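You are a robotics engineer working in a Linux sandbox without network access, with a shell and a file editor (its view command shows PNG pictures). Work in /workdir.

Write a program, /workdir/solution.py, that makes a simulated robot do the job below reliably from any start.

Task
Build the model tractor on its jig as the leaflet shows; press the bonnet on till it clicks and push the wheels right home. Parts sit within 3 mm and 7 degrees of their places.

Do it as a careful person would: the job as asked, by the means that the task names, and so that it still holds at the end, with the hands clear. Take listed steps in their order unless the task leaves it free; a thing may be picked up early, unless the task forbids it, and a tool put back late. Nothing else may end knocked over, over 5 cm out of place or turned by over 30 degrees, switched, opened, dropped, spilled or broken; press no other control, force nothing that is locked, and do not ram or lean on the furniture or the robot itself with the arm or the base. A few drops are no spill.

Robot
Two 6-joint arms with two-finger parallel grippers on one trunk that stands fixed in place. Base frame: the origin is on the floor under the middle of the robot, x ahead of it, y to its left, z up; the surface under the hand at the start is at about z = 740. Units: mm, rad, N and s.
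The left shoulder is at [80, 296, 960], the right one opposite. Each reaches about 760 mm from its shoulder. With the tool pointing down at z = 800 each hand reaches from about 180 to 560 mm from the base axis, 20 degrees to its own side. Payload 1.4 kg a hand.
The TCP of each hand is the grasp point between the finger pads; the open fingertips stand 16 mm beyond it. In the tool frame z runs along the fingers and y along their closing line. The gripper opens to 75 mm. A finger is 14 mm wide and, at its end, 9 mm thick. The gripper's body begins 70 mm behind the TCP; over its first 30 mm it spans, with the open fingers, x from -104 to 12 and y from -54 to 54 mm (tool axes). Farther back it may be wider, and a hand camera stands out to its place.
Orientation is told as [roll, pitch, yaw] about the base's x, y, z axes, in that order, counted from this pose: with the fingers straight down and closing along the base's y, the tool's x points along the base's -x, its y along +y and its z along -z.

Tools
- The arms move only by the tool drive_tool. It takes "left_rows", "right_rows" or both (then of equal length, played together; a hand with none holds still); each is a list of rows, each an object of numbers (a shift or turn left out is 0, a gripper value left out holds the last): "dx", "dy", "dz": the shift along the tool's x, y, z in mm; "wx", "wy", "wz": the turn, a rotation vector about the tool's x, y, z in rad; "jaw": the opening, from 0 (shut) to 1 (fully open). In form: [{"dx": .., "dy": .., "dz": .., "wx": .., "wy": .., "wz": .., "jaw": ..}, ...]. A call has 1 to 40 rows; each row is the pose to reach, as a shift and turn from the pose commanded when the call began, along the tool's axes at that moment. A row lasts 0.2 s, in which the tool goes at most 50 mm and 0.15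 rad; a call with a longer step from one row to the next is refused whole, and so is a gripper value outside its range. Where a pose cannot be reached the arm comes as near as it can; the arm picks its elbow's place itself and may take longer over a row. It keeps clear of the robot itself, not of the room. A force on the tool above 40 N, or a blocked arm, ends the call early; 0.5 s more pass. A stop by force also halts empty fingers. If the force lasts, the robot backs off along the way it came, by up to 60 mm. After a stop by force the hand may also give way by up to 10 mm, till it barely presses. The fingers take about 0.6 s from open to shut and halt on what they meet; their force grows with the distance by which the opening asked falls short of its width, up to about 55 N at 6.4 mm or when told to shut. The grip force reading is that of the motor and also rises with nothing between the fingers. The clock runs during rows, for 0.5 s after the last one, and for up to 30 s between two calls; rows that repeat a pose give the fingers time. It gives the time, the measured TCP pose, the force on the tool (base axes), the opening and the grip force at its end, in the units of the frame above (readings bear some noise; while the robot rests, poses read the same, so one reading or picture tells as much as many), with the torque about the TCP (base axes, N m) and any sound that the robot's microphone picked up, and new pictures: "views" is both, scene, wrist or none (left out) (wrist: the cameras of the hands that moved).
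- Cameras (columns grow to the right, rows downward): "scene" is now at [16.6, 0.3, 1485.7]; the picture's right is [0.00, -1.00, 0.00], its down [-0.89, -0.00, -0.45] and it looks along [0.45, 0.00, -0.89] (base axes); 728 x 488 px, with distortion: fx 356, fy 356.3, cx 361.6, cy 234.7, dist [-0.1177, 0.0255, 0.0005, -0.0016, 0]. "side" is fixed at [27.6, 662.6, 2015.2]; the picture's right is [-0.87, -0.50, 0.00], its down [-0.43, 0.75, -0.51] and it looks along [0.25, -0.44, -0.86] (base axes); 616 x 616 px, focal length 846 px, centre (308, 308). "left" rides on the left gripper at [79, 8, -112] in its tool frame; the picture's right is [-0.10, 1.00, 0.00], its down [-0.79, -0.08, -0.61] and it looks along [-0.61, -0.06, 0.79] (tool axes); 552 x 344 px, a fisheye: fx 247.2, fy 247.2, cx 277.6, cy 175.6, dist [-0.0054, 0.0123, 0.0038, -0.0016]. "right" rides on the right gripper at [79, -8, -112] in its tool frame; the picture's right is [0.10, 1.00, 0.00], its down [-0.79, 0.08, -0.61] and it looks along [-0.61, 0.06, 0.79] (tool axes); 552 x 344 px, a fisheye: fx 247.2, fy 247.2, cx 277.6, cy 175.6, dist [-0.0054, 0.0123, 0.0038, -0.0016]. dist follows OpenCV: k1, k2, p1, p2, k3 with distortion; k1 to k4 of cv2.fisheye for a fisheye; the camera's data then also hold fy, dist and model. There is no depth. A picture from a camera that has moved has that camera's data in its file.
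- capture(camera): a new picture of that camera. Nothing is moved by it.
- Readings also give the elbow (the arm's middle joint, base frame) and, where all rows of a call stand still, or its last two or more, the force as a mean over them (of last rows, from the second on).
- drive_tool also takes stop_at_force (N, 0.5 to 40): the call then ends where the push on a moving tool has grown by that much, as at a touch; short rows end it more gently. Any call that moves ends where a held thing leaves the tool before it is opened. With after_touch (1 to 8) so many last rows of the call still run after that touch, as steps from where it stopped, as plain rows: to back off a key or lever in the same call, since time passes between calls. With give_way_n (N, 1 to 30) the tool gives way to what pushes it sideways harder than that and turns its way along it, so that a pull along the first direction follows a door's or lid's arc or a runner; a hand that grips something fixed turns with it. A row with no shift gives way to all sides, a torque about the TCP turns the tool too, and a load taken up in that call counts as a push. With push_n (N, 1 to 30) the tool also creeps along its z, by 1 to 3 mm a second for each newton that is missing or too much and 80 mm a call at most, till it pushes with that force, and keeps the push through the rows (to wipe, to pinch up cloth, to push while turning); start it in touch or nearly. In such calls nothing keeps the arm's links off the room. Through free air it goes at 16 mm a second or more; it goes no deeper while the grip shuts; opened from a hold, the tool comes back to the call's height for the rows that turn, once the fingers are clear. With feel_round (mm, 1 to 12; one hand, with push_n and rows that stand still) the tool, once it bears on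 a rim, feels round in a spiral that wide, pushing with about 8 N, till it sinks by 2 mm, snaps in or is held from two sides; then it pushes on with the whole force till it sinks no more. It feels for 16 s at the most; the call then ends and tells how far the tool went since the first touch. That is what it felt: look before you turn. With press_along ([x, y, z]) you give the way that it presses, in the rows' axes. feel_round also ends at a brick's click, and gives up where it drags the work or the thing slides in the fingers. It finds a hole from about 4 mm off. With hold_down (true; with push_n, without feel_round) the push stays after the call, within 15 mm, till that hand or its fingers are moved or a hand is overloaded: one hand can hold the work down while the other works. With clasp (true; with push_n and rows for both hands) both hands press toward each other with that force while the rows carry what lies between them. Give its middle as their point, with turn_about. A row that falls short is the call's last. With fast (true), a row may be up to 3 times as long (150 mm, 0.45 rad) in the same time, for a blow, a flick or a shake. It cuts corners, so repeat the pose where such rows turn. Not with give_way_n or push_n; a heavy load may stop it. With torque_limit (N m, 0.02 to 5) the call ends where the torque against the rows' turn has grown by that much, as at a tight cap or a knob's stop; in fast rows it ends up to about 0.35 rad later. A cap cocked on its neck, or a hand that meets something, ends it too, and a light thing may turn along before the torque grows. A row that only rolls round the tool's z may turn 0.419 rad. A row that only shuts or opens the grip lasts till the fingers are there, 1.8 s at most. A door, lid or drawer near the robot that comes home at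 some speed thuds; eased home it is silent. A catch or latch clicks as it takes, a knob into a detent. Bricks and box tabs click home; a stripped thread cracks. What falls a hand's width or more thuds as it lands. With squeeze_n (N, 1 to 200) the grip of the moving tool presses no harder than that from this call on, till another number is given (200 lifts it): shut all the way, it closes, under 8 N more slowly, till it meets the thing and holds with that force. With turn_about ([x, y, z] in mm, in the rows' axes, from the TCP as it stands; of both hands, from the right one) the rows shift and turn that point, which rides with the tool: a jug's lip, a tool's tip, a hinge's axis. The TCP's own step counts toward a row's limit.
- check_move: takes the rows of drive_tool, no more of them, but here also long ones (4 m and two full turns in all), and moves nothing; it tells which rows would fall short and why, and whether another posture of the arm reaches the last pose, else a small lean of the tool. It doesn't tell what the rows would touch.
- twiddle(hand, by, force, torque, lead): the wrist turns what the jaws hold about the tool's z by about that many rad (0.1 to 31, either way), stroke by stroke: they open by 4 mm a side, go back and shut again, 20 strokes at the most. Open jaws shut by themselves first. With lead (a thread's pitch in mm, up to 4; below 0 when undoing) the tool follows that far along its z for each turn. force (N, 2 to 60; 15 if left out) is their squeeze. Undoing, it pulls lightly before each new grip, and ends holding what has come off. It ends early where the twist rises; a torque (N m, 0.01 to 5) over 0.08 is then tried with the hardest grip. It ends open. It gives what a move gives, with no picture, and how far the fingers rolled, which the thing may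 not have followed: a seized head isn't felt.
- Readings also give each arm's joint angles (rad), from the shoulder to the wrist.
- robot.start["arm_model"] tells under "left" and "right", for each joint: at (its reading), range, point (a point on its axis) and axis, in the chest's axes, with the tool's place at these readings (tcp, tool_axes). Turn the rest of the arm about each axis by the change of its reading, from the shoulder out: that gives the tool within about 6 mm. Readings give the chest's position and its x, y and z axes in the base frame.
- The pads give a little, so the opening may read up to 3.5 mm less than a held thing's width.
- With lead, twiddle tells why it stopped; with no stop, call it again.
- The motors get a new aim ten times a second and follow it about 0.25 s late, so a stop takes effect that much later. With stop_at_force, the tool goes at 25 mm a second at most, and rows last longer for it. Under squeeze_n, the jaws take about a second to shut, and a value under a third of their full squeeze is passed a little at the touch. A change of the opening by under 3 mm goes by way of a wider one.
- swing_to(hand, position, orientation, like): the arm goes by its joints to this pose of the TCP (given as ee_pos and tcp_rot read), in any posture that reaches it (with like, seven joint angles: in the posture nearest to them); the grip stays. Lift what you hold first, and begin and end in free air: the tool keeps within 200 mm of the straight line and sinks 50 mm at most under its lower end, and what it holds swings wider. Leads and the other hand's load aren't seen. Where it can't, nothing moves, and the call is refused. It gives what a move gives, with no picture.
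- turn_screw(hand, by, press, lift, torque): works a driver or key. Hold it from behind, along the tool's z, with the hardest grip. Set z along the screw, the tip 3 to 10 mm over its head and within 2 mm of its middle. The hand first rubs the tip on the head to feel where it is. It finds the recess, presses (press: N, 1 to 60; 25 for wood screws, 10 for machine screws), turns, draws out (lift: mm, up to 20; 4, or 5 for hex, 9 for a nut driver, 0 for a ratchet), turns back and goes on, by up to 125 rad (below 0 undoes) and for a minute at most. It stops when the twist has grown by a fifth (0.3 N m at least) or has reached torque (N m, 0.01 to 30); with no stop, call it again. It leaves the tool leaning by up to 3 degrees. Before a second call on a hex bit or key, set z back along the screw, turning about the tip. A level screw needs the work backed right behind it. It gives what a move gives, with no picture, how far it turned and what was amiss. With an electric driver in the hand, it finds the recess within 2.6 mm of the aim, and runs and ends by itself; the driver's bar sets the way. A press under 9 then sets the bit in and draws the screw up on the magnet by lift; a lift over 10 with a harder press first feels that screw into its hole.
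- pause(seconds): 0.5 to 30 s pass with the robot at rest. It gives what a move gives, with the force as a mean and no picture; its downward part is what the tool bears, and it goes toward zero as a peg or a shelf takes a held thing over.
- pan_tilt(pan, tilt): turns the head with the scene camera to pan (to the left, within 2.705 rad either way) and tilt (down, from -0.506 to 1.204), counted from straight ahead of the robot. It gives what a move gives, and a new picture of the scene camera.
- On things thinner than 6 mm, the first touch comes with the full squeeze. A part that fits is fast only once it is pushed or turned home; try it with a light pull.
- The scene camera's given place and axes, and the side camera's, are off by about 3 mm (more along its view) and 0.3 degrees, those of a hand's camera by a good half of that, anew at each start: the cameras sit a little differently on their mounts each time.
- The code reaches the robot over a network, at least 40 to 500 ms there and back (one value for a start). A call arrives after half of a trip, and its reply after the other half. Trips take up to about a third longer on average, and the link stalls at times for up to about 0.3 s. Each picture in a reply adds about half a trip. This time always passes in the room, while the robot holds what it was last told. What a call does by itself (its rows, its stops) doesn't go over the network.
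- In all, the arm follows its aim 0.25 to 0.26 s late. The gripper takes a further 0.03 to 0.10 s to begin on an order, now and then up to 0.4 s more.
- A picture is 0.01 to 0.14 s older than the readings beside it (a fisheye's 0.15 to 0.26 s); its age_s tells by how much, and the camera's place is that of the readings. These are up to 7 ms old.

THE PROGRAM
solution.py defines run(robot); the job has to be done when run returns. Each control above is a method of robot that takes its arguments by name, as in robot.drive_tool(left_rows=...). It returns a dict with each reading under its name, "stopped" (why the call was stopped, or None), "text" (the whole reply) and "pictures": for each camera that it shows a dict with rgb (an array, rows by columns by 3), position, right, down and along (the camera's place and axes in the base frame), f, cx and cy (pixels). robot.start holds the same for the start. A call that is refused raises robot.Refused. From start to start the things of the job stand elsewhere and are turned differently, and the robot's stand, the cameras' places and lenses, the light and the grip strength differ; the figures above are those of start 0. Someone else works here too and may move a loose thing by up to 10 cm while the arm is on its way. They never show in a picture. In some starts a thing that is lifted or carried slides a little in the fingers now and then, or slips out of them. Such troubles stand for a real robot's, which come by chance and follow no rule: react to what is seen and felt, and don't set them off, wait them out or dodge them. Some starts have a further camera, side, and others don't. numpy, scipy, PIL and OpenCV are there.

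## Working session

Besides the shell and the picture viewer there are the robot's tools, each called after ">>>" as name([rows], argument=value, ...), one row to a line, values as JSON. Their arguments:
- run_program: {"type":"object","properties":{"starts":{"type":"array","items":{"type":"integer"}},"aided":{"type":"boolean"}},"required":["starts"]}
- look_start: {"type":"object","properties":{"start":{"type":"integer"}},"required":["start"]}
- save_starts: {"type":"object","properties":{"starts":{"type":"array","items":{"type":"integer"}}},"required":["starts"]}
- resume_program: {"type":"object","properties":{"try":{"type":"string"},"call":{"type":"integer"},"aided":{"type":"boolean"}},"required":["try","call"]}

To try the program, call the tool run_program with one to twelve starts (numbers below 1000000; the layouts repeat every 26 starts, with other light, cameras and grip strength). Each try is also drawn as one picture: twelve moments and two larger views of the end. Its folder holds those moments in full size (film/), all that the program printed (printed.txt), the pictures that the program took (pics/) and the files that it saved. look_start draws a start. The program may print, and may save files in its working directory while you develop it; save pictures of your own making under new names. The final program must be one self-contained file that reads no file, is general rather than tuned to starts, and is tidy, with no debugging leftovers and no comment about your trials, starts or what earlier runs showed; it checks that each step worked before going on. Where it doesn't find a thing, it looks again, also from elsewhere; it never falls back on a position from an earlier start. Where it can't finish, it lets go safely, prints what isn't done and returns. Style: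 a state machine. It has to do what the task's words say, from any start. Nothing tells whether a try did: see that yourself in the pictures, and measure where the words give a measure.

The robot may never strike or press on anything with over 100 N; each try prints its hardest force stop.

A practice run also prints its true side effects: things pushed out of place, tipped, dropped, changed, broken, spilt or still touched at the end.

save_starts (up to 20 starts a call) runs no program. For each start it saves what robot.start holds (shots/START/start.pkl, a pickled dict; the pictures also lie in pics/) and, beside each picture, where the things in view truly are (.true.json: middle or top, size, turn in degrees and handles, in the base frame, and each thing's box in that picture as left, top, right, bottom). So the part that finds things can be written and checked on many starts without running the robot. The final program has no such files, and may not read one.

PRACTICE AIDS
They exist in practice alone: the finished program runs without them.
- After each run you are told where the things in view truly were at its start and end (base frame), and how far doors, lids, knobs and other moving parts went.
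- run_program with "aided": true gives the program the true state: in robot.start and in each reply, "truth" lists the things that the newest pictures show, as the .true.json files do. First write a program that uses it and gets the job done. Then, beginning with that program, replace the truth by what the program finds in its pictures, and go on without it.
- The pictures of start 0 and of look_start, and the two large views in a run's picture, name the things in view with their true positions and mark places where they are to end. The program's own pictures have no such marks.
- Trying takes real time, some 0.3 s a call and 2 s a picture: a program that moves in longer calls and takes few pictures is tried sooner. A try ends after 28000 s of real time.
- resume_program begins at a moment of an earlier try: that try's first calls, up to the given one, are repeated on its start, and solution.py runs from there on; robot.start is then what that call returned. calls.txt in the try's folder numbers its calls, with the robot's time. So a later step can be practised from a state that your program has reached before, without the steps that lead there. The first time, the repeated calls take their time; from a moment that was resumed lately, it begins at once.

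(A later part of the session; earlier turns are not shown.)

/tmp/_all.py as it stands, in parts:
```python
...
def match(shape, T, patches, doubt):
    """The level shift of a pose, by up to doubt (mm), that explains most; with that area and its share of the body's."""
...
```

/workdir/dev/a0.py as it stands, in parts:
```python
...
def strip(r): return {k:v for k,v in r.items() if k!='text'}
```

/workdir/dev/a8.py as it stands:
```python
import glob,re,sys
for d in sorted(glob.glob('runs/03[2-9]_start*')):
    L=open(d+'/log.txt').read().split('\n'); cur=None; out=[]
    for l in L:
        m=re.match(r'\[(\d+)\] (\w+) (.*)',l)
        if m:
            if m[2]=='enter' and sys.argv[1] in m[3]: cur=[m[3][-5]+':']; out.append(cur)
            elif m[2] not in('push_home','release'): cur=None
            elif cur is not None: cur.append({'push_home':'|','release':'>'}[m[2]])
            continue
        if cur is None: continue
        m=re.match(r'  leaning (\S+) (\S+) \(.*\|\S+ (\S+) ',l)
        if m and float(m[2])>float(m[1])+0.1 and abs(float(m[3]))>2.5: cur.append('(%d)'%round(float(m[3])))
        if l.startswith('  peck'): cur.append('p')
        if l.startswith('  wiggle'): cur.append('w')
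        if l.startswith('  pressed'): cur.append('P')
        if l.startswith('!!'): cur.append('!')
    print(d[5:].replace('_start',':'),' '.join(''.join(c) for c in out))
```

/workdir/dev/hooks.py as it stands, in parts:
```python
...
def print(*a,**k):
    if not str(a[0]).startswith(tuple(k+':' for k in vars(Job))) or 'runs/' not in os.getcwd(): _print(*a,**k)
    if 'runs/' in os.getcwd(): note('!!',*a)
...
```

```bash
cd /workdir; sed -i "s|glob.glob('runs/03\[2-9\]_start\*'))|glob.glob('runs/%s_start*'%(sys.argv[2] if len(sys.argv)>2 else '03[46-9]')))|" dev/a8.py; python3 dev/a8.py bonnet | tr '\n' ';'; echo; for s in 188 192 202; do echo == $s; awk '/^\[[0-9]+\] enter bonnet/{p=1} /^\[[0-9]+\] (release|recover)/{p=0} p' runs/038_start$s/log.txt | grep -v '>>\|finds\|  grip' | cut -c1-150; done; grep -n 'def bonnet_solids' -A14 src/45_models.py; grep -n '^CHASSIS' -B3 -A16 src/45_models.py
```

```text
034:104 o:ppw|P>;034:105 o:ppw|PP>;034:106 o:(5)pp(13)w|(5)PP(3)P>;034:119 o:p|P>;034:120 o:(8)p(7)p|P>;034:121 o:pp(4)pw|P! o:pp|P>;034:122 o:(6)p(4)p(3)p(5)p(7)p|P>;034:124 o:(5)p|PP>;034:125 o:pp|P>;034:126 o:pw|P>;036:133 o:(4)ppw|P>;036:137 o:(5)p|P>;036:146 o:pp|P>;036:147 o:pw|P>;036:150 o:(5)p|P>;037:159 o:pw|P>;037:162 o:ppwpw|P>;037:164 o:pw|P>;037:167 o:p|PPP>;037:169 o:pw|P>;037:171 o:p|P>;037:172 o:ppw|P>;037:174 o:p|P>;037:175 o:pw|P>;037:181 o:(6)p(5)ppw|! o:pw|P>;038:183 o:ppw|P>;038:185 o:pw|P>;038:188 o:(6)p(7)p! o:pw|P>;038:192 o:(4)p(4)p(4)p(5)p! o:p|PPP>;038:200 o:p|P>;038:202 o:(6)p(6)p! o:(5)p(4)p(4)p! o:p|P>;038:205 o:(4)pp|P>;038:206 o:p|PP>;038:207 o:(5)p(4)p(7)p|! o:(5)p|P>;038:211 o:pw|P>;
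== 188
[156] enter bonnet
  hover [1.3 -0.2 20.1|-0.5 -0.4 0.3] 0.66 0.58 bias [1.1 0.1 1.2] [-0.3 -0.3  0.3] (0.2 0.3 0.2|0.1 0.1 -0.5) 2
  leaning 0.39 0.59 (-3.7 0.3 2.1|0.2 5.5 -0.2)
  peck [-0.  0.  0.] -1.5 [-0.2 -1.   0. ] [1.0 -1.0 12.5|0.2 -6.1 -0.4] 0.64 0.59 pics/192_right.png
  leaning 0.35 0.58 (-4.4 0.1 2.4|0.2 6.7 0.0)
  peck [0.  0.1 0. ] -1.6 [-0.1  1.3  0. ] [1.4 1.2 12.3|-0.0 -7.4 -0.7] 0.64 0.58 pics/196_right.png
!! enter: the chassis gives way to the bonnet
[185] enter bonnet
  hover [0.7 -1.2 18.4|-0.3 -0.1 -0.3] 0.66 0.59 bias [ 0.5 -1.  -0.4] [-0.  -0.  -0.3] (0.0 -0.4 0.1|-0.0 0.0 -0.3) 2
  leaning 0.48 0.58 (-2.7 -0.2 1.4|0.0 3.9 -0.1)
  peck [0. 0. 0.] -0.5 [ 0.4  0.7 -0. ] [0.4 0.7 13.5|0.3 -0.4 -0.5] 0.67 0.48 pics/223_right.png
  wiggle -8.6 [-0.2 -0.4  0. ] 0.62 0.59 (0.2 -0.3 -0.0|-0.0 0.0 -0.4)
[197] push_home bonnet
  pressed 14 [0.3 -0.0 -0.2|0.2 0.0 0.1] 0.63 0.58 [-5.0, 0.3, 3.8] base (-0.1 -0.3 0.1|-0.0 0.0 -0.2) pics/231_right.png
== 192
[196] enter bonnet
  hover [0.8 -0.7 21.5|-0.3 0.9 0.2] 0.70 0.60 bias [ 0.9 -0.8  2.3] [-0.1 -0.2  0. ] (0.0 -0.4 0.1|0.0 -0.0 -0.4) 2
  leaning 0.45 0.60 (-2.8 -0.5 1.0|0.0 3.8 -0.3)
  peck [ 0.  0. -0.] -0.9 [-0.  -2.8  0. ] [0.8 -2.8 13.1|-0.7 -4.5 -0.2] 0.69 0.60 pics/238_right.png
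  leaning 0.44 0.63 (-2.6 -0.5 1.1|0.1 4.1 0.1)
  peck [ 0.  0. -0.] -1.3 [-2.1 -1.1  0.1] [-1.2 -1.1 12.9|-0.4 -5.0 -0.4] 0.69 0.63 pics/242_right.png
  leaning 0.43 0.63 (-2.7 -0.5 1.2|0.1 3.9 -0.1)
  peck [ 0.  0. -0.] -1.2 [-1.2 -1.1  0.1] [-0.3 -1.1 12.9|-0.6 -4.5 -0.3] 0.68 0.63 pics/246_right.png
  leaning 0.38 0.63 (-3.8 -0.6 1.5|-0.0 4.9 -0.2)
  peck [ 0.  0. -0.] -1.2 [-0.2 -0.3  0. ] [0.9 -0.3 12.7|-0.5 -5.6 -0.3] 0.68 0.63 pics/250_right.png
!! enter: the chassis gives way to the bonnet
[233] enter bonnet
  hover [0.2 0.2 20.0|-0.0 0.7 0.2] 0.71 0.54 bias [0.2 0.3 1.2] [ 0.  -0.2  0.2] (0.5 -0.1 0.2|-0.0 0.1 -0.0) 2
  peck [0. 0. 0.] -3.7 [-0.1 -1.4  0. ] [-0.1 -1.4 10.3|-0.1 0.2 0.1] 0.69 0.54 pics/276_right.png
[241] push_home bonnet
  leaning 0.28 0.50 (0.3 -2.5 5.1|-4.7 0.2 -0.1)
  pressed 14 [0.6 0.4 5.2|5.5 -0.6 0.3] 0.69 0.50 [2.7, -1.9, 8.0] base (0.3 -2.5 5.1|-4.7 0.2 -0.1) pics/281_right.png
  pressed 22 [1.0 -2.1 0.0|-0.1 -0.6 -0.2] 0.69 0.54 [6.0, -2.4, 6.4] base (0.4 0.1 0.2|-0.0 0.1 -0.1) pics/285_right.png
  pressed 31 [-0.1 0.8 0.3|-0.1 -0.6 -0.2] 0.70 0.53 [7.7, -4.6, -0.9] base (-0.2 0.5 0.4|-0.1 -0.1 0.1) pics/289_right.png
== 202
[182] enter bonnet
  hover [-0.0 2.4 19.3|0.1 -0.1 0.2] 0.66 0.60 bias [-0.1  2.3  0.5] [ 0.   0.1 -0.1] (0.0 0.1 0.2|0.0 0.1 -0.4) 2
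  leaning 0.41 0.58 (-4.4 -0.1 2.3|0.0 6.1 -0.4)
  peck [-0.  0.  0.] -1.5 [-1.1 -0.1  0.1] [0.2 -0.2 12.6|-0.0 -7.1 0.3] 0.62 0.58 pics/223_right.png
  leaning 0.39 0.58 (-4.7 0.1 2.4|0.0 6.5 -0.0)
  peck [ 0.1 -0.  -0. ] -1.5 [-1.  -0.3  0.1] [0.4 -0.4 12.5|0.2 -7.4 -0.3] 0.62 0.58 pics/227_right.png
!! enter: the chassis gives way to the bonnet
[211] enter bonnet
  hover [0.5 0.3 19.6|0.2 0.0 0.4] 0.66 0.59 bias [0.3 0.5 0.7] [ 0.1 -0.   0.2] (0.2 0.1 0.2|0.0 0.1 -0.2) 2
  leaning 0.36 0.58 (-3.2 0.1 1.9|0.1 5.1 -0.0)
  peck [-0.  0.  0.] -1.6 [-0.9  0.2  0.1] [0.2 0.2 12.4|-0.2 -6.1 -0.2] 0.62 0.58 pics/254_right.png
  leaning 0.44 0.58 (-2.2 -0.1 1.3|0.1 3.8 0.1)
  peck [ 0.1 -0.  -0. ] -0.9 [-1.9  0.5  0.1] [-1.0 0.4 13.2|-0.1 -4.2 -0.5] 0.62 0.58 pics/258_right.png
  leaning 0.39 0.57 (-2.6 -0.1 1.7|0.1 4.3 0.2)
  peck [ 0.1 -0.  -0. ] -1.0 [-1.7  1.   0.1] [-0.7 1.0 13.1|0.0 -4.7 -0.4] 0.59 0.57 pics/262_right.png
!! enter: the chassis gives way to the bonnet
[272] enter bonnet
  hover [2.9 -0.4 18.7|-0.1 -0.1 -0.2] 0.65 0.65 bias [ 2.8 -0.5 -0.1] [ 0.   0.  -0.2] (0.2 -0.4 0.2|-0.1 0.1 0.2) 2
  peck [0. 0. 0.] -3.2 [-0.   0.2 -0. ] [0.0 0.2 10.8|-0.3 -0.1 0.0] 0.65 0.66 pics/318_right.png
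[280] push_home bonnet
  pressed 14 [0.1 0.4 -0.3|-0.1 0.0 0.0] 0.64 0.66 [1.6, 0.5, 4.2] base (0.3 0.1 0.1|-0.0 0.1 0.1) pics/322_right.png
32:def bonnet_solids():
33-    roof = [(s * x, z) for x, z in ((18.1, 15.7), (15.4, 19.3), (9, 21.6), (3, 22.3)) for s in (-1, 1)]
34-    top = [(x, y, z) for x, z in roof for y in (-45.9, 42.3)] + [(x, 46.1, 9.9 + 0.37 * z) for x, z in roof]
35-    top += [(x, y, 14.7) for x in pm(18.1) for y in (-45.9, 46.1)]
36-    return ([(np.array(top), 'red')] + both_sides(box((16.4, 18.1), (-45.9, 46.1), (0, 14.7), 'red'))
37-            + box(pm(16.4), (44.1, 46.1), (4.2, 14.7), 'red') + rod(2, (0, -28.8), 3.2, (21.5, 23.7), 'steel', 12)
38-            + rod(2, (0, 17.1), 6.4, (21.5, 31.6), 'black', 16) + rod(2, (0, 17.1), 3.3, (30, 31.62), 'hole', 12))
39-
40-
41-def steering_solids():
42-    a, b = np.arange(21) * np.pi / 10, (np.arange(6) + 0.5) * np.pi / 3
43-    r, z = 15.3 + 1.6 * np.cos(b), 9.7 + 1.6 * np.sin(b)
44-    spoke = box(pm(1.3), (-14.2, -6), (9, 10.4), 'steel')
45-    return (rod(2, (0, 0), 6.3, (0, 11.75), 'black', 16) + rod(2, (0, 0), 3.3, (-0.02, 11.77), 'hole', 12)
46-            + loft([np.stack([r * np.cos(t), r * np.sin(t), z], 1) for t in a], 'black')
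4-TABLE_Z, TABLE_FRONT, SIDE_WALL = -10.0, -174.0, -660.0
5-MIRROR_Y = np.diag([1.0, -1.0, 1.0, 1.0])
6-
7:CHASSIS = Shape(
8-    box(pm(14.9), (10.2, 93.7), (38.4, 45.4), 'grey') + box(pm(14.8), (-75.6, 10.2), (38.4, 63.3), 'grey')
9-    + box(pm(14.85), (-0.6, 8.7), (63.3, 85.6), 'grey') + box(pm(33.7), pm(4.7, 70.05), (27.6, 37.4), 'grey')
10-    + pocket(0, 80.9, 12.9, 7.0, 1.5, (45.4, 51.5), 'grey') + pocket(0, 39.8, 12.1, 25.2, 1.5, (45.4, 50.6), 'grey')
11-    + pocket(0, -56, 7.8, 7.8, 1.6, (63.3, 72.6), 'grey') + box(pm(6.8), (-93.9, -75.6), (39.5, 42.7), 'black')
12-    + rod(2, (0, -16), 4.7, (63.3, 93.7), 'black', 12) + rod(2, (0, -16), 2.8, (93.7, 105.2), 'black', 12)
13-    + both_sides(box((14.8, 35.7), pm(11.6, -55), (41.7, 58.4), 'grey')
14-                 + pocket(28, -55, 2.45, 9.5, 2.2, (58.4, 68.6), 'grey')
15-                 + box((14.8, 31.8), (-42.6, -4.1), (41.5, 43.5), 'black')
16-                 + rod(0, (-55, 49.7), 3.5, (35.7, 60), 'steel', 12)
17-                 + rod(0, (70, 31.7), 2.4, (33.7, 50.1), 'steel', 12)), 2.5)
18-JIG = Shape(box(pm(11.9), (94.7, 100.8), (0, 43.8), 'wood') + box(pm(14), (44.1, 58), (0, 38), 'wood')
19-            + box(pm(14), (-70, -50), (0, 38), 'wood')
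20-            + both_sides(box((15.5, 20.9), (44.1, 58), (0, 43.7), 'wood')
21-                         + box((15.5, 20.9), (-1.8, 7.9), (0, 43.6), 'wood')
22-                         + box((8.1, 17.8), (-82.9, -76.6), (0, 47.8), 'wood')), 3)
23-HOLDERS = {'exhaust': [(55, 160, 0)], 'front wheel': [(135, -135, 24.2), (135, -230, 24.2)],
```

```bash
cd /workdir; for w in mudguard seat 'rear wheel' 'front wheel' exhaust steering; do echo "## $w"; python3 dev/a8.py "$w" '03[78]' | sed 's/^03.://' | tr '\n' ';'; echo; done
```

```text
## mudguard
159 r:p|P>  :p|(-5)P(-3)P(-4)P>;162 r:p|P>  :pwppw|PP>;164 r:p|(5)P>  :p|P>;167 r:pw|(5)P>  :pw|P>;169 r:p(4)w|P>  :p|P>;171 r:pw|P>  :p|P>;172 r:pw|(7)P>  :pw|P>;174 r:p(9)w|P>  :!  :p|P>;175 r:! r:ppww|(4)P>  :!  :ppw|PPP>;181 r:pw|P>  :pw|P>!;183 r:p|P>  :pw|P>;185 r:p|(5)P>  :p|(-6)P(-4)P(-4)P>;188 r:p|P>  :p|P>;192 r:pw|P>  :p|P>;200 r:! r:! r:! r:pw|P>  :p|PP(-6)P>;202 r:p|(4)P>  :p|P>;205 r:(8)ppw|(4)P>  :p|P>;206 r:(4)pp|P>  :p|P>;207 r:pw|P>  :p|P>;211 r:p|(5)P>  :p|(-5)P!  :pw|P>;
## seat

## rear wheel
159 r:pw|P>  :p|P>;162 r:pw|PPP>  :p|P>;164 r:p|P>  :pw|P>;167 r:p|P>  :p|P>;169 r:p|P>  :pwpwpwpw|P>;171 r:pw|P>  :pwpwpwppwp|P>;172 r:p|P>  :pwp|P>;174 r:pppwpppwp(-4)pwp(6)w|P>  :ppwp|P>;175 r:p|P>  :p|P>;181 ;183 r:p|P>  :pwppwppwpwpppwp!  :p|P>;185 r:p|P>  :p|P>;188 r:ppw|P>  :p|P>;192 r:pp|P>  :pw|P>;200 r:! r:pw|P>  :pw|P>;202 r:pw|P>  :pwpw|P>;205 r:p|P>  :pwp|P>;206 r:pw|P>  :pwwpwppwppwppwpp|P>;207 r:p(-4)ppwppwppwpwp(-4)pw! r:pw|(-6)P(-6)P(-6)P>  :pwpwpppw|P>;211 r:p|P>  :pwpwpwpw|P>;
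## front wheel
159 r:pw|P>  :pwp|PPP>;162 r:p|P>  :pw|P>;164 r:pww|P>  :p|P>;167 r:p|P>  :pw|P>;169 r:p|P>  :pw|P>;171 r:p|P>  :pw|P>;172 r:pw|P>  :pw|P>;174 r:! r:! r:pppw|P>  :pw|PP>;175 r:pw|P>  :pw|P>;181 ;183 r:p|P>  :p|P>;185 r:pw|P>  :pw|P>;188 r:pw|PPP>  :p|P>;192 r:pw|P>  :ppw|P>;200 r:pw|P>  :ppwpw|P>;202 r:p|P>  :p|P>;205 r:p|P>  :pw|P>;206 r:pppw|P>  :pw|P>;207 r:pw|P>  :ppwpw|P>;211 r:pw|P>  :pw(-8)w|P>;
## exhaust
159 h:pw|P>;162 h:pp|P>;164 h:p|P>;167 h:p|P>;169 h:ppw|P>;171 h:ppwpwpwpwpw|P>;172 h:pw|P>;174 h:pw|PP>;175 h:ppwp|P>;181 h:pw|P>;183 h:ppp! h:pp|P>;185 h:pwppp|PPP>;188 h:pw|P>;192 h:pw|PP>;200 h:pw|P>;202 h:pw|P>;205 h:ppw|PPP>;206 h:pppw|P>;207 h:ppw|PPP>;211 h:pppwpwpwppwpwpwpw! h:p|PPP>;
## steering
159 w:ppw|PPP>;162 w:ppw|P>;164 w:pw|PPP>;167 w:pp|P>;169 w:p|P>;171 w:ppwp|P>;172 w:p|P>;174 w:p|PPP>;175 w:pw|P>;181 w:p(-4)wpw|PPP>;183 w:ppwp|P>;185 w:p|P>;188 w:pw|P>;192 w:ppw|PPP>;200 w:pw|P>;202 w:p|P>;205 w:pw|PP>;206 w:pw|P>;207 w:p(-4)wpw|PPP>;211 w:pw|P>;Traceback (most recent call last):
  File "/workdir/dev/a8.py", line 7, in <module>
    if m[2]=='enter' and sys.argv[1] in m[3]: cur=[m[3][-5]+':']; out.append(cur)
                                                   ~~~~^^^^
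IndexError: string index out of range
```

```bash
cd /workdir; grep -h -B3 '^!!' runs/038_start*/log.txt | grep '!!\|SHORT' | grep -v 'is built\|rss' | cut -c1-170 | sort | uniq -c | sort -rn
```

```text
      4 !! enter: the chassis gives way to the bonnet
      3 !! enter: the right hand is at the end of its reach
      2 !! take: the left hand does not get to its place
      2 !! hand_over: the mudguard is not where it was
      2 !! examine: the radiator is not where it seemed to be
      2 !! enter: the rear wheel does not go in
      1 !! the rear wheel is not right home
      1 !! the mudguard has left the right hand
      1 !! the mudguard has left the left hand
      1 !! push_home: the right arm cannot go that way
      1 !! push_home: the left arm cannot go that way
      1 !! insert: the rear wheel is not in the hand as it should be
      1 !! insert: the left hand was stopped in row 35 (left hand): the held thing left the tool; the commanded pose is now the measured one
      1 !! hand_over: the right hand was stopped in row 15 (right hand): the held thing left the tool; the commanded pose is now the measured one
      1 !! hand_over: the engine is not where it was
      1 !! examine: no hand can look there
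      1 !! enter: the left hand is at the end of its reach
      1 !! enter: the left arm cannot go that way
      1 !! enter: the exhaust does not go in
      1 !! check: the mudguard is not in its slot
      1   SHORT row 8: the arm would meet the other arm; short by 11.0 mm and 0.035 rad; another posture of the arm reaches th
      1   SHORT row 3: the arm would meet the other arm; short by 6.0 mm and 0.035 rad; no clear posture reaches the last pose
      1   SHORT row 3: the arm would meet the other arm; short by 12.0 mm and 0.035 rad; no clear posture reaches the last pos
```

```bash
cd /workdir; cat > dev/b6.py <<'E'
import glob,re,sys,os,collections
import numpy as np
np.set_printoptions(precision=2,suppress=True,linewidth=200)
D=collections.defaultdict(list)
for d in sorted(glob.glob('runs/%s_start*'%sys.argv[1])):
    if not os.path.exists(d+'/log.txt'): continue
    cur=None; pecks=[]
    for l in open(d+'/log.txt'):
        m=re.match(r'\[(\d+)\] (\w+) (.*)',l)
        if m:
            cur=m[3]
            if m[2]=='enter': pecks=[]
            if m[2]=='push_home' and pecks: D[cur].append((d[5:].replace('_start',':'),pecks)); pecks=[]
            continue
        m=re.match(r'  peck \[(.*?)\] (\S+) \[(.*?)\]',l)
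        if m: pecks.append(('p',np.array(m[1].split(),float),float(m[2]),np.array(m[3].split(),float)))
        m=re.match(r'  wiggle (\S+) \[(.*?)\]',l)
        if m: pecks.append(('w',None,float(m[1]),np.array(m[2].split(),float)))
for k,v in D.items():
    fin=np.array([p[-1][3] for _,p in v]); n=np.array([sum(x[0]=='p' for x in p) for _,p in v])
    print(k,len(v),'pecks %.1f'%n.mean(),'final mean',fin.mean(0),'sd',fin.std(0),'| hard ones',fin[n>2].mean(0) if (n>2).any() else '',(n>2).sum())
for k in sys.argv[2:]:
    for name,p in D[k]:
        if sum(x[0]=='p' for x in p)>3: print(name,' '.join('%s%.1f(%s)'%(x[0],x[2],','.join('%.1f'%a for a in (x[3][1:] if 'wheel,' in k else x[3][:2]))) for x in p))
E
python3 dev/b6.py '03[3-8]' 'rear wheel, left' exhaust
```

```text
radiator 46 pecks 1.1 final mean [-0.   -0.52 -0.  ] sd [0.31 0.66 0.03] | hard ones [-0.6 -1.9  0. ] 1
engine 45 pecks 1.1 final mean [0.2  0.06 0.  ] sd [0.33 0.5  0.  ] | hard ones [ 0.4 -2.8  0. ] 1
bonnet 49 pecks 1.5 final mean [-0.16  0.46  0.02] sd [0.75 1.12 0.07] | hard ones [-0.76  0.82  0.1 ] 5
exhaust 45 pecks 2.2 final mean [ 0.17  0.21 -0.  ] sd [0.44 0.67 0.01] | hard ones [0.36 0.23 0.  ] 12
seat 46 pecks 1.2 final mean [ 0.21  0.08 -0.  ] sd [0.39 0.72 0.03] | hard ones [ 0.6  -0.65 -0.1 ] 2
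steering wheel 44 pecks 1.5 final mean [-0.03  0.32  0.  ] sd [0.5  0.55 0.  ] | hard ones [0.08 0.9  0.  ] 5
mudguard, right 43 pecks 1.3 final mean [ 0.17 -0.03 -0.01] sd [0.37 0.27 0.03] | hard ones [ 0.05 -0.1   0.  ] 2
mudguard, left 45 pecks 1.2 final mean [0.21 0.03 0.  ] sd [0.58 0.47 0.02] | hard ones [ 0.37  0.57 -0.03] 3
front wheel, right 43 pecks 1.5 final mean [ 0.    0.01 -0.2 ] sd [0.   0.24 0.47] | hard ones [ 0.    0.15 -0.15] 4
front wheel, left 42 pecks 1.3 final mean [ 0.   -0.02 -0.37] sd [0.   0.35 0.44] | hard ones [ 0.    0.05 -0.35] 4
rear wheel, right 42 pecks 1.3 final mean [ 0.   -0.23  0.31] sd [0.02 0.25 0.56] | hard ones [ 0.1 -0.6  0.8] 1
rear wheel, left 42 pecks 1.9 final mean [ 0.   -0.06  0.35] sd [0.   0.3  0.51] | hard ones [ 0.   -0.3   0.75] 8
033:11 p-0.4(0.2,0.4) w-0.8(0.5,0.9) p0.4(-1.4,-1.4) w0.6(0.9,0.1) p0.4(-0.5,-0.7) w0.5(1.5,-0.4) p0.3(-1.0,0.3) w-6.7(-0.0,0.6)
033:12 p0.6(0.7,-0.5) w0.9(1.3,-2.5) p0.5(1.0,-0.0) w0.9(1.8,-2.4) p0.6(0.9,1.4) w0.7(2.6,-1.1) p-6.3(-0.9,1.0)
037:169 p-0.5(0.1,-0.3) w-0.4(0.1,-0.7) p-0.3(0.3,-0.5) w-0.3(0.2,-0.4) p-0.6(0.2,-0.0) w-0.5(0.1,0.1) p-0.5(0.0,-0.1) w-4.3(-0.1,0.4)
037:171 p-0.6(0.7,0.0) w-0.0(0.5,-0.2) p-0.5(-0.0,0.0) w-0.5(-0.1,0.2) p-0.5(0.1,0.2) w-0.6(-0.1,0.4) p0.9(-0.2,-4.3) p0.5(-0.1,-0.5) w0.4(0.0,-0.3) p-3.3(-0.5,0.5)
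038:206 p1.1(-0.2,0.3) w0.0(-0.1,-0.3) w0.0(0.1,-0.5) p0.5(1.2,-0.9) w0.7(1.5,-2.0) p-0.8(-1.0,1.2) p0.2(0.6,0.5) w0.4(-0.8,0.8) p1.1(0.5,-4.1) p0.9(-0.3,0.4) w1.0(-0.5,0.4) p1.0(1.4,-2.5) p0.2(-0.1,0.5) w0.9(0.3,0.5) p0.9(0.7,-3.6) p-3.7(-0.1,0.8)
038:207 p0.1(-0.0,0.1) w-0.2(-0.1,0.5) p0.4(0.0,-0.1) w0.3(0.0,0.0) p1.1(-0.5,-4.6) p1.1(-0.3,-2.9) p-0.1(-0.2,0.5) w-4.0(-0.3,0.1)
038:211 p-0.4(0.7,0.4) w0.5(0.7,-0.1) p0.4(0.7,-0.2) w1.5(2.0,-1.5) p-0.3(0.1,-0.4) w0.8(0.8,-0.2) p-0.5(-0.4,0.4) w-6.9(0.1,1.6)
033:13 p0.6(-0.2,1.4) w0.5(2.8,0.2) p-3.0(4.9,3.3) p-6.0(4.4,1.1) p-4.0(0.9,-0.4)
034:105 p1.1(3.7,-0.6) p1.1(1.5,0.4) w1.0(1.7,0.4) p1.2(3.1,-1.6) p0.8(0.8,-1.8) p0.7(1.9,-0.2) p0.6(1.9,-1.6) p-1.6(0.2,-0.3) w-9.4(0.6,0.4)
034:106 p0.5(0.5,0.2) w0.4(0.8,0.1) p0.3(-0.4,-0.4) w0.2(0.1,-0.6) p0.0(-0.5,0.6) w-0.0(-0.2,0.4) p0.3(-0.7,0.4) w0.0(0.5,0.2) p0.2(-0.4,-0.5) w0.3(-0.2,-0.7) p0.2(1.8,0.4) w0.1(2.1,0.2) p0.2(0.4,-1.1) w0.3(0.9,-1.2) p-0.9(0.5,1.8) w-9.8(0.6,2.4)
034:119 p1.8(-1.9,2.4) p1.7(-1.4,0.9) w1.8(2.6,-0.2) p1.5(-0.7,3.3) p-2.7(-0.0,1.5)
034:120 p0.6(-1.1,3.0) p0.4(-1.5,-0.0) w0.5(2.9,-2.6) p0.2(1.0,1.8) p-0.0(1.2,-0.6) w-7.9(0.7,0.7)
036:150 p1.7(-0.3,0.9) w0.9(-0.0,2.0) p1.8(-0.9,0.5) w1.4(-0.7,0.7) p1.6(-0.1,0.8) w0.7(0.3,3.5) p1.5(0.3,0.4) w1.2(0.5,0.8) p1.7(-0.3,1.7) p-1.2(0.6,-0.9) w-7.8(-0.2,-1.0)
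037:171 p0.9(-1.7,0.5) p0.9(-0.8,0.4) w1.0(3.8,-0.7) p1.0(-0.3,0.1) w1.0(-0.2,-0.0) p0.9(-0.3,0.4) w0.9(1.3,-0.3) p0.8(0.4,-0.9) w0.9(0.5,-1.4) p-1.7(1.2,1.2) w-9.1(0.8,1.4)
038:185 p1.3(-0.9,1.3) w1.0(-0.7,1.4) p1.0(-0.7,3.4) p1.2(0.1,1.9) p-3.1(0.4,-1.1)
```

```bash
cd /workdir; for s in 211 183 207; do echo == $s; grep -B7 -A9 'SHORT' runs/038_start$s/log.txt | grep -v '  grip\|finds' | cut -c1-165; done; echo == 200;  grep -B4 -A3 'end of its reach' runs/038_start200/log.txt | cut -c1-150
```

```text
== 211
[521] enter mudguard, left
  hover [0.3 -2.2 15.5|-0.0 -0.4 -0.0] 0.78 0.62 bias [-0.  -2.3  0.6] [-0.2 -0.3  0.1] (-0.1 0.5 0.1|-0.0 0.0 0.2) 2
  peck [0. 0. 0.] -4.5 [ 0.5  0.1 -0. ] [0.5 0.1 5.5|0.1 0.0 -0.2] 0.77 0.61 pics/575_left.png
[529] push_home mudguard, left
  leaning 0.45 0.61 (3.3 0.3 1.2|-0.0 -4.7 0.2)
  pressed 5 [-0.2 -0.5 0.8|-0.3 4.8 0.5] 0.79 0.61 [0.4, 1.0, 4.8] base (3.3 0.3 1.2|-0.0 -4.7 0.2) pics/579_left.png
  SHORT row 3: the arm would meet the other arm; short by 6.0 mm and 0.035 rad; no clear posture reaches the last pose
!! push_home: the right arm cannot go that way
[534] recover mudguard, left
[536] level mudguard, left
  lean [-0.1 -0.1] False (-0.4 -0.4 -0.0|0.1 -0.1 -0.4) False pics/592_left.png
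[546] recover mudguard, left
  board [ 0.2 -0. ] 0.05
  plan 5.0 insert/right
== 183
[203] enter exhaust
  hover [-0.4 -1.5 14.4|0.1 -0.0 0.2] 0.50 0.63 bias [-0.2 -1.4 -0.2] [0.2 0.  0.1] (-0.2 0.4 0.0|0.0 -0.1 -0.4) 2
  peck [ 0.  0. -0.] 0.6 [-2.7  0.8 -0. ] [-2.8 0.8 10.1|-0.9 1.3 -0.1] 0.49 0.61 pics/246_right.png
  peck [ 0.  0. -0.] 0.5 [-1.9  0.5 -0. ] [-2.0 0.5 10.1|-0.4 1.0 0.1] 0.49 0.62 pics/250_right.png
  peck [ 0.  0. -0.] 0.4 [-0.1  0.1 -0. ] [-0.2 0.1 10.0|-0.2 0.6 0.2] 0.52 0.61 pics/254_right.png
  SHORT row 3: the arm would meet the other arm; short by 12.0 mm and 0.035 rad; no clear posture reaches the last pos
!! enter: the left arm cannot go that way
[220] recover exhaust
  board [-0.1 -0. ] 0.00
  plan 0.0 insert/left
[232] insert exhaust
[239] enter exhaust
== 207
  leaning 0.46 0.64 (-3.9 0.2 2.0|0.1 5.4 -0.2)
  peck [0. 0. 0.] -1.4 [-1.1 -0.4  0.1] [0.1 -0.4 12.6|-0.7 -6.0 -0.3] 0.74 0.64 pics/212_right.png
  leaning 0.51 0.64 (-2.6 0.1 1.7|0.0 3.8 -0.0)
  peck [ 0.1 -0.  -0. ] -0.9 [-2.1 -0.1  0.1] [-1.3 -0.1 13.2|-0.2 -4.4 -0.3] 0.74 0.64 pics/216_right.png
  leaning 0.42 0.62 (-4.6 -0.0 2.3|0.1 6.6 0.1)
  peck [ 0.1 -0.  -0. ] -2.5 [-2.4 -0.4  0.3] [-1.0 -0.4 11.7|-0.6 -7.1 -0.6] 0.72 0.62 pics/221_right.png
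[187] push_home bonnet
  SHORT row 8: the arm would meet the other arm; short by 11.0 mm and 0.035 rad; another posture of the arm reaches th
!! push_home: the left arm cannot go that way
[188] recover bonnet
  board [0.1 0.1] 0.04
  plan 2.5 insert/left
[203] insert bonnet
[209] enter bonnet
  hover [0.1 -0.3 19.7|0.0 -0.1 -0.3] 0.76 0.64 bias [-0.  -0.5  1.3] [-0.  -0.  -0.2] (-0.2 -0.1 0.0|0.0 -0.0 0.1) 2
== 200
[364] insert mudguard, right
  grip (-0.0 -0.4 -0.7|0.5 -1.2 0.1) [46.4 46.3 46.7 46. ] 162 pics/413_left.png
  finds (-0.9 3.4 -0.5|7.3 1.8 1.0) 0.47 > 0.65 165 2
[372] enter mudguard, right
!! enter: the right hand is at the end of its reach
[372] recover mudguard, right
  grip (0.7 -0.1 -0.8|0.1 0.2 0.3) [73.3 73.2 73.3 73.3] 179 pics/419_left.png
  board [-0.1  0.1] 0.01
--
[383] insert mudguard, right
  leaning 0.51 0.51 (0.4 0.9 -0.1|0.1 -0.8 -0.0)
  grip (-0.3 -0.2 0.1|0.8 -1.9 -0.1) [55.7 55.1 55.1 55.6] 187 pics/431_left.png
[389] enter mudguard, right
!! enter: the right hand is at the end of its reach
[389] recover mudguard, right
  grip (2.9 1.6 -2.4|-0.1 2.9 -0.4) [52.7 54.3 55.2 50.5] 149 pics/437_left.png
  board [-0.2  0. ] 0.02
--
[489] insert mudguard, right
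  grip (-2.5 0.6 0.9|-0.4 0.2 0.4) [39.2 38.9 37.6 39.5] 169 pics/543_right.png
  finds (-1.2 -4.1 -0.1|-8.9 0.4 -2.4) 0.39 > 0.58 172 2
[497] enter mudguard, right
!! enter: the left hand is at the end of its reach
[497] recover mudguard, right
  grip (-0.3 0.2 -1.9|0.1 0.1 0.3) [67.9 67.6 67.4 67.9] 218 pics/549_right.png
  board [-0.2  0.1] -0.03
--
[830] insert rear wheel, right
  leaning 0.48 0.45 (-0.6 -0.3 0.4|0.0 0.9 -0.3)
  grip (0.7 -0.5 -0.5|-1.0 -0.7 0.5) [69.7 69.7 69.7 69.7] 240 pics/890_left.png
[836] enter rear wheel, right
!! enter: the right hand is at the end of its reach
[836] recover rear wheel, right
  grip (-1.0 -0.5 -0.0|0.2 0.7 0.0) [62.7 62.7 63.1 63.6] 293 pics/896_left.png
  board [-0.2  0.2] -0.02
```

```bash
cd /workdir; cat > dev/b7.py <<'E'
import glob,re,sys,os,collections
N=collections.Counter(); R=collections.defaultdict(list); Dr=collections.defaultdict(list)
for d in sorted(glob.glob('runs/%s_start*'%sys.argv[1])):
    if not os.path.exists(d+'/log.txt'): continue
    key=None; rolled=False; name=d[5:].replace('_start',':')
    for l in open(d+'/log.txt'):
        m=re.match(r'\[(\d+)\] (\w+) ([^,]*)',l)
        if m: kind=m[3].strip(); state=m[2]
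        m=re.match(r'  width (\S+) of (\S+)',l)
        if m: key=(kind,m[2]); N[key]+=1; rolled=False
        m=re.match(r'  finds \(.*\|(\S+) (\S+) (\S+)\) (\S+) > (\S+)',l)
        if m and float(m[5])>float(m[4])+0.12 and max(abs(float(m[i])) for i in (1,2,3))>5 and not rolled: R[key].append(name); rolled=True
        if 'has left the' in l: Dr[key].append(name+('r' if rolled else '')+':'+state)
for k in sorted(N): print(k,N[k],'rolled',R[k],'dropped',Dr[k]) if R[k] or Dr[k] or k[0]=='mudguard' else 0
E
python3 dev/b7.py '03[2-8]'; grep -n -A12 'has left the' runs/038_start188/log.txt | cut -c1-150 | head -30;  cat runs/038_start188/printed.txt | tail -5
```

```text
('front wheel', '47.0') 91 rolled [] dropped ['036:133:examine']
('mudguard', '18.4') 32 rolled [] dropped ['034:120:recover']
('mudguard', '20.5') 1 rolled [] dropped []
('mudguard', '3.0') 73 rolled [] dropped []
('mudguard', '3.6') 19 rolled [] dropped []
('mudguard', '36.2') 9 rolled [] dropped []
('mudguard', '63.8') 124 rolled ['037:174', '037:175', '037:175', '038:188', '038:200', '038:200'] dropped ['034:106:insert', '034:120:take', '034:120:insert', '036:147:enter', '038:188r:insert', '038:200r:hand_over']
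285:!! the mudguard has left the left hand
286-!! insert: the left hand was stopped in row 35 (left hand): the held thing left the tool; the commanded pose is now the measured one
287-[551] recover mudguard, left
288-[551] check mudguard, left
289-  seating mudguard, left [0.1 0.6 -0.1|0.9 0.6 1.4] 0.14 221 pics/606_left.png
290-!! check: the mudguard is not in its slot
291-[558] recover mudguard, left
292-[558] choose mudguard, left
293-  board [0.3 0. ] 0.07
294-[561] examine mudguard, left
295-  identify mudguard mudguard q0.98 e0.72 (-108.9 -125.8 3.5|-71.2 37.2 93.5)
296-  plan 7.5 take/right hand_over/right hand_over/left insert/right
297-[568] take mudguard, left
the mudguard has left the left hand
the tractor is built
rss 293 cpu 337
```

```bash
cd /workdir; sed -n 262,286p runs/038_start188/log.txt | cut -c1-130; echo; awk '/^\[3[0-9][0-9]\] take mudguard/{p=1} /^\[5[2-9][0-9]\]/{p=0} p' runs/038_start200/log.txt | grep -v 'reach \[\|board\|leaning' | cut -c1-130 | head -70
```

```text
[509] take mudguard, left
  refit (-0.3 -0.1 0.0|-0.1 -0.2 0.4) 0.70 147 pics/558_left.png
  reach [1.2 0.6 1.2] [-0.2 -0.4  0.4]
  width 1.4 of 3.0 (0.7 -2.6 0.6|0.6 -0.2 0.3)
  grip (0.6 0.1 0.3|-0.1 -0.9 -1.2) [68.6 68.2 66.9 68.6] 134 pics/564_left.png
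  plan 4.1 put_down/left insert/left
[518] put_down mudguard, left
  grip (0.0 -0.1 -0.1|-0.1 -0.2 -0.4) [66.8 66.4 64.3 66.8] 134 pics/567_left.png
  down (-1.1 1.4 0.1|-0.6 -0.0 0.1)
  leaves 26.0 0.0 [ 1.2  6.7 12.  12.8 15.2 19.2 22.  22. ]
  identify mudguard mudguard q0.91 e0.75 (-44.1 187.4 2.2|-69.8 -68.6 -70.2)
  plan 1.0 take/left insert/left
[533] take mudguard, left
  refit (-0.4 0.1 0.3|0.1 0.1 -0.1) 0.81 113 pics/585_left.png
  reach [-1.5 -0.5 -2.1] [-0.2  0.1  0.2]
  reach [ 0.3 -1.2 -2.1] [ 0.1 -0.1 -0.3]
  reach [-0.2 -1.4 -1.9] [-0.2  0.3 -0. ]
  width 63.2 of 63.8 (-1.7 -0.1 -3.4|0.2 -0.2 -0.1)
  grip (-0.9 0.4 0.7|-0.4 1.4 -0.0) [35.8 37.3 38.7 35.8] 108 pics/596_left.png
  finds (-0.3 -5.5 1.3|-10.7 -1.1 2.3) 0.36 > 0.73 124 1
  plan 0.2 insert/left
[549] insert mudguard, left
   >> 551 stopped in row 35 (left hand): the held thing left the tool; the commanded pose is now the measured one
!! the mudguard has left the left hand
!! insert: the left hand was stopped in row 35 (left hand): the held thing left the tool; the commanded pose is now the measured o

[312] take mudguard, right
  refit (-0.2 0.2 -0.1|0.3 0.1 0.0) 0.65 132 pics/353_left.png
  width 2.2 of 3.0 (-3.3 1.1 0.3|-0.5 -0.5 0.1)
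  grip (1.8 3.3 0.4|-0.3 0.2 -0.5) [66.9 65.   8.4 66.9] 116 pics/361_left.png
  plan 8.4 put_down/left hand_over/left insert/right
[323] put_down mudguard, right
  grip (-1.0 2.6 0.0|-0.4 0.0 -4.7) [62.2 63.9 53.2 61.2] 117 pics/367_left.png
  down (0.2 -0.1 -0.1|-0.0 0.3 0.3)
  leaves 26.0 0.0 [ 2.3  7.9 11.4 12.2 14.7 18.7 22.  22. ]
  identify mudguard mudguard q0.89 e0.78 (-18.6 213.4 2.2|-0.7 -89.9 -1.1)
  plan 5.3 take/left hand_over/left insert/right
[340] take mudguard, right
  refit (-0.2 0.0 0.1|0.1 -0.2 -0.1) 0.66 125 pics/382_left.png
  width 2.0 of 3.0 (-1.6 0.9 1.3|-0.3 -0.2 0.0)
  grip (1.0 -2.1 0.5|0.2 0.1 -0.1) [65.6 65.2 11.5 65.6] 122 pics/389_left.png
  plan 4.5 hand_over/left insert/right
[349] hand_over mudguard, right
  grip (0.2 0.1 0.0|0.1 -0.1 -0.3) [74.1 74.3 73.1 74.1] 123 pics/392_left.png
  refit (-0.1 -0.4 2.5|0.1 -1.2 0.0) 0.74 124 pics/395_right.png
  width 63.3 of 63.8 (0.7 0.7 0.5|-0.1 -0.2 0.1)
  grip (0.5 0.1 -0.8|0.0 -0.3 0.1) [72.3 71.4 15.3 72.3] 128 pics/405_right.png
  plan 0.4 insert/right
[364] insert mudguard, right
  grip (-0.0 -0.4 -0.7|0.5 -1.2 0.1) [46.4 46.3 46.7 46. ] 162 pics/413_left.png
  finds (-0.9 3.4 -0.5|7.3 1.8 1.0) 0.47 > 0.65 165 2
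[372] enter mudguard, right
!! enter: the right hand is at the end of its reach
[372] recover mudguard, right
  grip (0.7 -0.1 -0.8|0.1 0.2 0.3) [73.3 73.2 73.3 73.3] 179 pics/419_left.png
  plan 5.8 insert/right
  plan 5.8 insert/right
[383] insert mudguard, right
  grip (-0.3 -0.2 0.1|0.8 -1.9 -0.1) [55.7 55.1 55.1 55.6] 187 pics/431_left.png
[389] enter mudguard, right
!! enter: the right hand is at the end of its reach
[389] recover mudguard, right
  grip (2.9 1.6 -2.4|-0.1 2.9 -0.4) [52.7 54.3 55.2 50.5] 149 pics/437_left.png
  plan 19.1 insert/right
  plan 10.1 hand_over/right hand_over/left insert/right
[400] hand_over mudguard, right
   >> 402 heard: thud, thud | stopped in row 15 (right hand): the held thing left the tool; the commanded pose is now the measured
!! the mudguard has left the right hand
!! hand_over: the right hand was stopped in row 15 (right hand): the held thing left the tool; the commanded pose is now the measu
[402] recover mudguard, right
[402] choose mudguard, right
  plan 7.7 take/right hand_over/right insert/left
  plan 10.0 take/left hand_over/left hand_over/right insert/left
[406] examine mudguard, right
  identify mudguard mudguard q0.96 e0.78 (-48.0 -204.0 1.5|-6.8 61.2 11.9)
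  identify rear wheel rear wheel q0.67 e0.49 (20.0 -250.2 41.3|89.9 0.6 0.3)
[412] make_room mudguard, right
  plan 11.5 take/right hand_over/right hand_over/left insert/right
[412] examine mudguard, right
  identify rear wheel rear wheel q0.74 e0.55 (-80.6 -190.0 41.3|89.9 0.2 0.7)
[418] take mudguard, right
  refit (0.1 -0.1 -0.3|-0.0 0.1 -0.2) 0.69 94 pics/467_left.png
  width 21.5 of 20.5 (-0.4 0.2 0.7|0.0 -0.3 -0.1)
  grip (0.7 -0.7 2.0|-0.3 -0.4 -0.3) [53.  39.5 37.9 53. ] 94 pics/475_left.png
  finds (0.6 -1.0 2.1|-0.5 -0.4 -0.3) 0.53 > 0.53 94 1
[432] put_down mudguard, right
  grip (-0.1 -0.6 0.1|0.1 -0.3 -0.0) [67.  67.7 65.  67.1] 94 pics/478_left.png
  down (-0.7 -2.3 0.3|0.3 0.3 -0.0)
  leaves 26.0 0.0 [12.4 12.4 12.4 12.4 12.5 12.5 12.5 12.8]
  identify rear wheel rear wheel q0.88 e0.64 (-58.1 217.2 41.4|90.0 -0.0 0.9)
[447] choose mudguard, right
changed mudguard
  plan 11.4 take/right hand_over/right hand_over/left insert/right
  plan 10.2 take/left hand_over/left hand_over/right insert/left
  plan 10.1 take/left hand_over/left hand_over/right insert/left
[450] take mudguard, right
```

```bash
cd /workdir; cat > dev/b8.py <<'E'
import glob,re,sys,os,collections
import numpy as np
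for d in sorted(glob.glob('runs/%s_start*'%sys.argv[1])):
    if not os.path.exists(d+'/log.txt'): continue
    o=[]; n=0
    for l in open(d+'/log.txt'):
        m=re.match(r'\[(\d+)\] (\w+) ([^,]*)',l)
        if m: kind=m[3].strip(); state=m[2]; first=True
        m=re.match(r'  width (\S+) of (\S+)',l)
        if m: w=m[2]
        m=re.match(r'  grip \((\S+) (\S+) (\S+)\|',l)
        if m and state in('insert','put_down','hand_over') and first:
            first=False; s=np.linalg.norm([float(m[i]) for i in (1,2,3)])
            if s>2.6: o.append('%s%s:%.0f'%(kind[:4],w if kind=='mudguard' else '',s))
        if 'has left the' in l: o.append('DROP:'+l.split()[2]+w)
    if o: print(d[5:].replace('_start',':'),int(d.split('start')[1])%26,*o)
E
python3 dev/b8.py '03[2-8]'
```

```text
032:18 18 seat:5 seat:3 mudg63.8:5
032:19 19 radi:3 bonn:5 mudg18.4:3
032:23 23 radi:3 mudg18.4:5 rear:3
032:24 24 radi:3 seat:4 mudg3.0:5
032:25 25 radi:3
032:6 6 radi:4 fron:7
033:11 11 radi:5 fron:4
033:12 12 rear:7 rear:6
033:13 13 fron:4 rear:3
033:14 14 radi:3 mudg18.4:3
033:25 25 radi:3 exha:5 rear:4
033:7 7 radi:3 seat:3 stee:4
033:8 8 radi:3
034:104 0 mudg63.8:4 fron:4
034:105 1 radi:4
034:106 2 radi:3 DROP:mudguard63.8
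034:119 15 radi:3 fron:3
034:120 16 radi:3 engi:6 DROP:mudguard18.4 DROP:mudguard63.8 mudg3.0:3 DROP:mudguard63.8 fron:3
034:121 17 radi:3
034:124 20 radi:3 stee:3 fron:5
034:125 21 radi:3
034:126 22 radi:3 seat:5 stee:3
036:133 3 radi:3 stee:3 mudg3.6:3 DROP:mudguard47.0
036:146 16 mudg3.0:4
036:147 17 DROP:mudguard63.8 mudg18.4:5 fron:3
036:150 20 engi:4 bonn:4 stee:3
037:162 6 radi:3
037:164 8 radi:3
037:167 11 radi:3
037:169 13 radi:4
037:171 15 radi:3
037:172 16 engi:4 fron:5
037:174 18 radi:3 engi:4 stee:3 fron:3 fron:4 fron:6 fron:5
037:175 19 engi:6 engi:6 engi:3 mudg18.4:4 fron:3
037:181 25 radi:4 bonn:3
038:183 1 radi:3 rear:5
038:185 3 radi:3 stee:4
038:188 6 mudg3.0:3 DROP:mudguard63.8 rear:3 rear:3
038:192 10 radi:3 mudg3.6:6
038:200 18 mudg3.0:3 DROP:mudguard63.8 mudg63.8:3 fron:4
038:202 20 radi:3
038:205 23 radi:3 stee:3
038:206 24 radi:3
038:207 25 bonn:3
038:211 3 radi:4 mudg18.4:10
```

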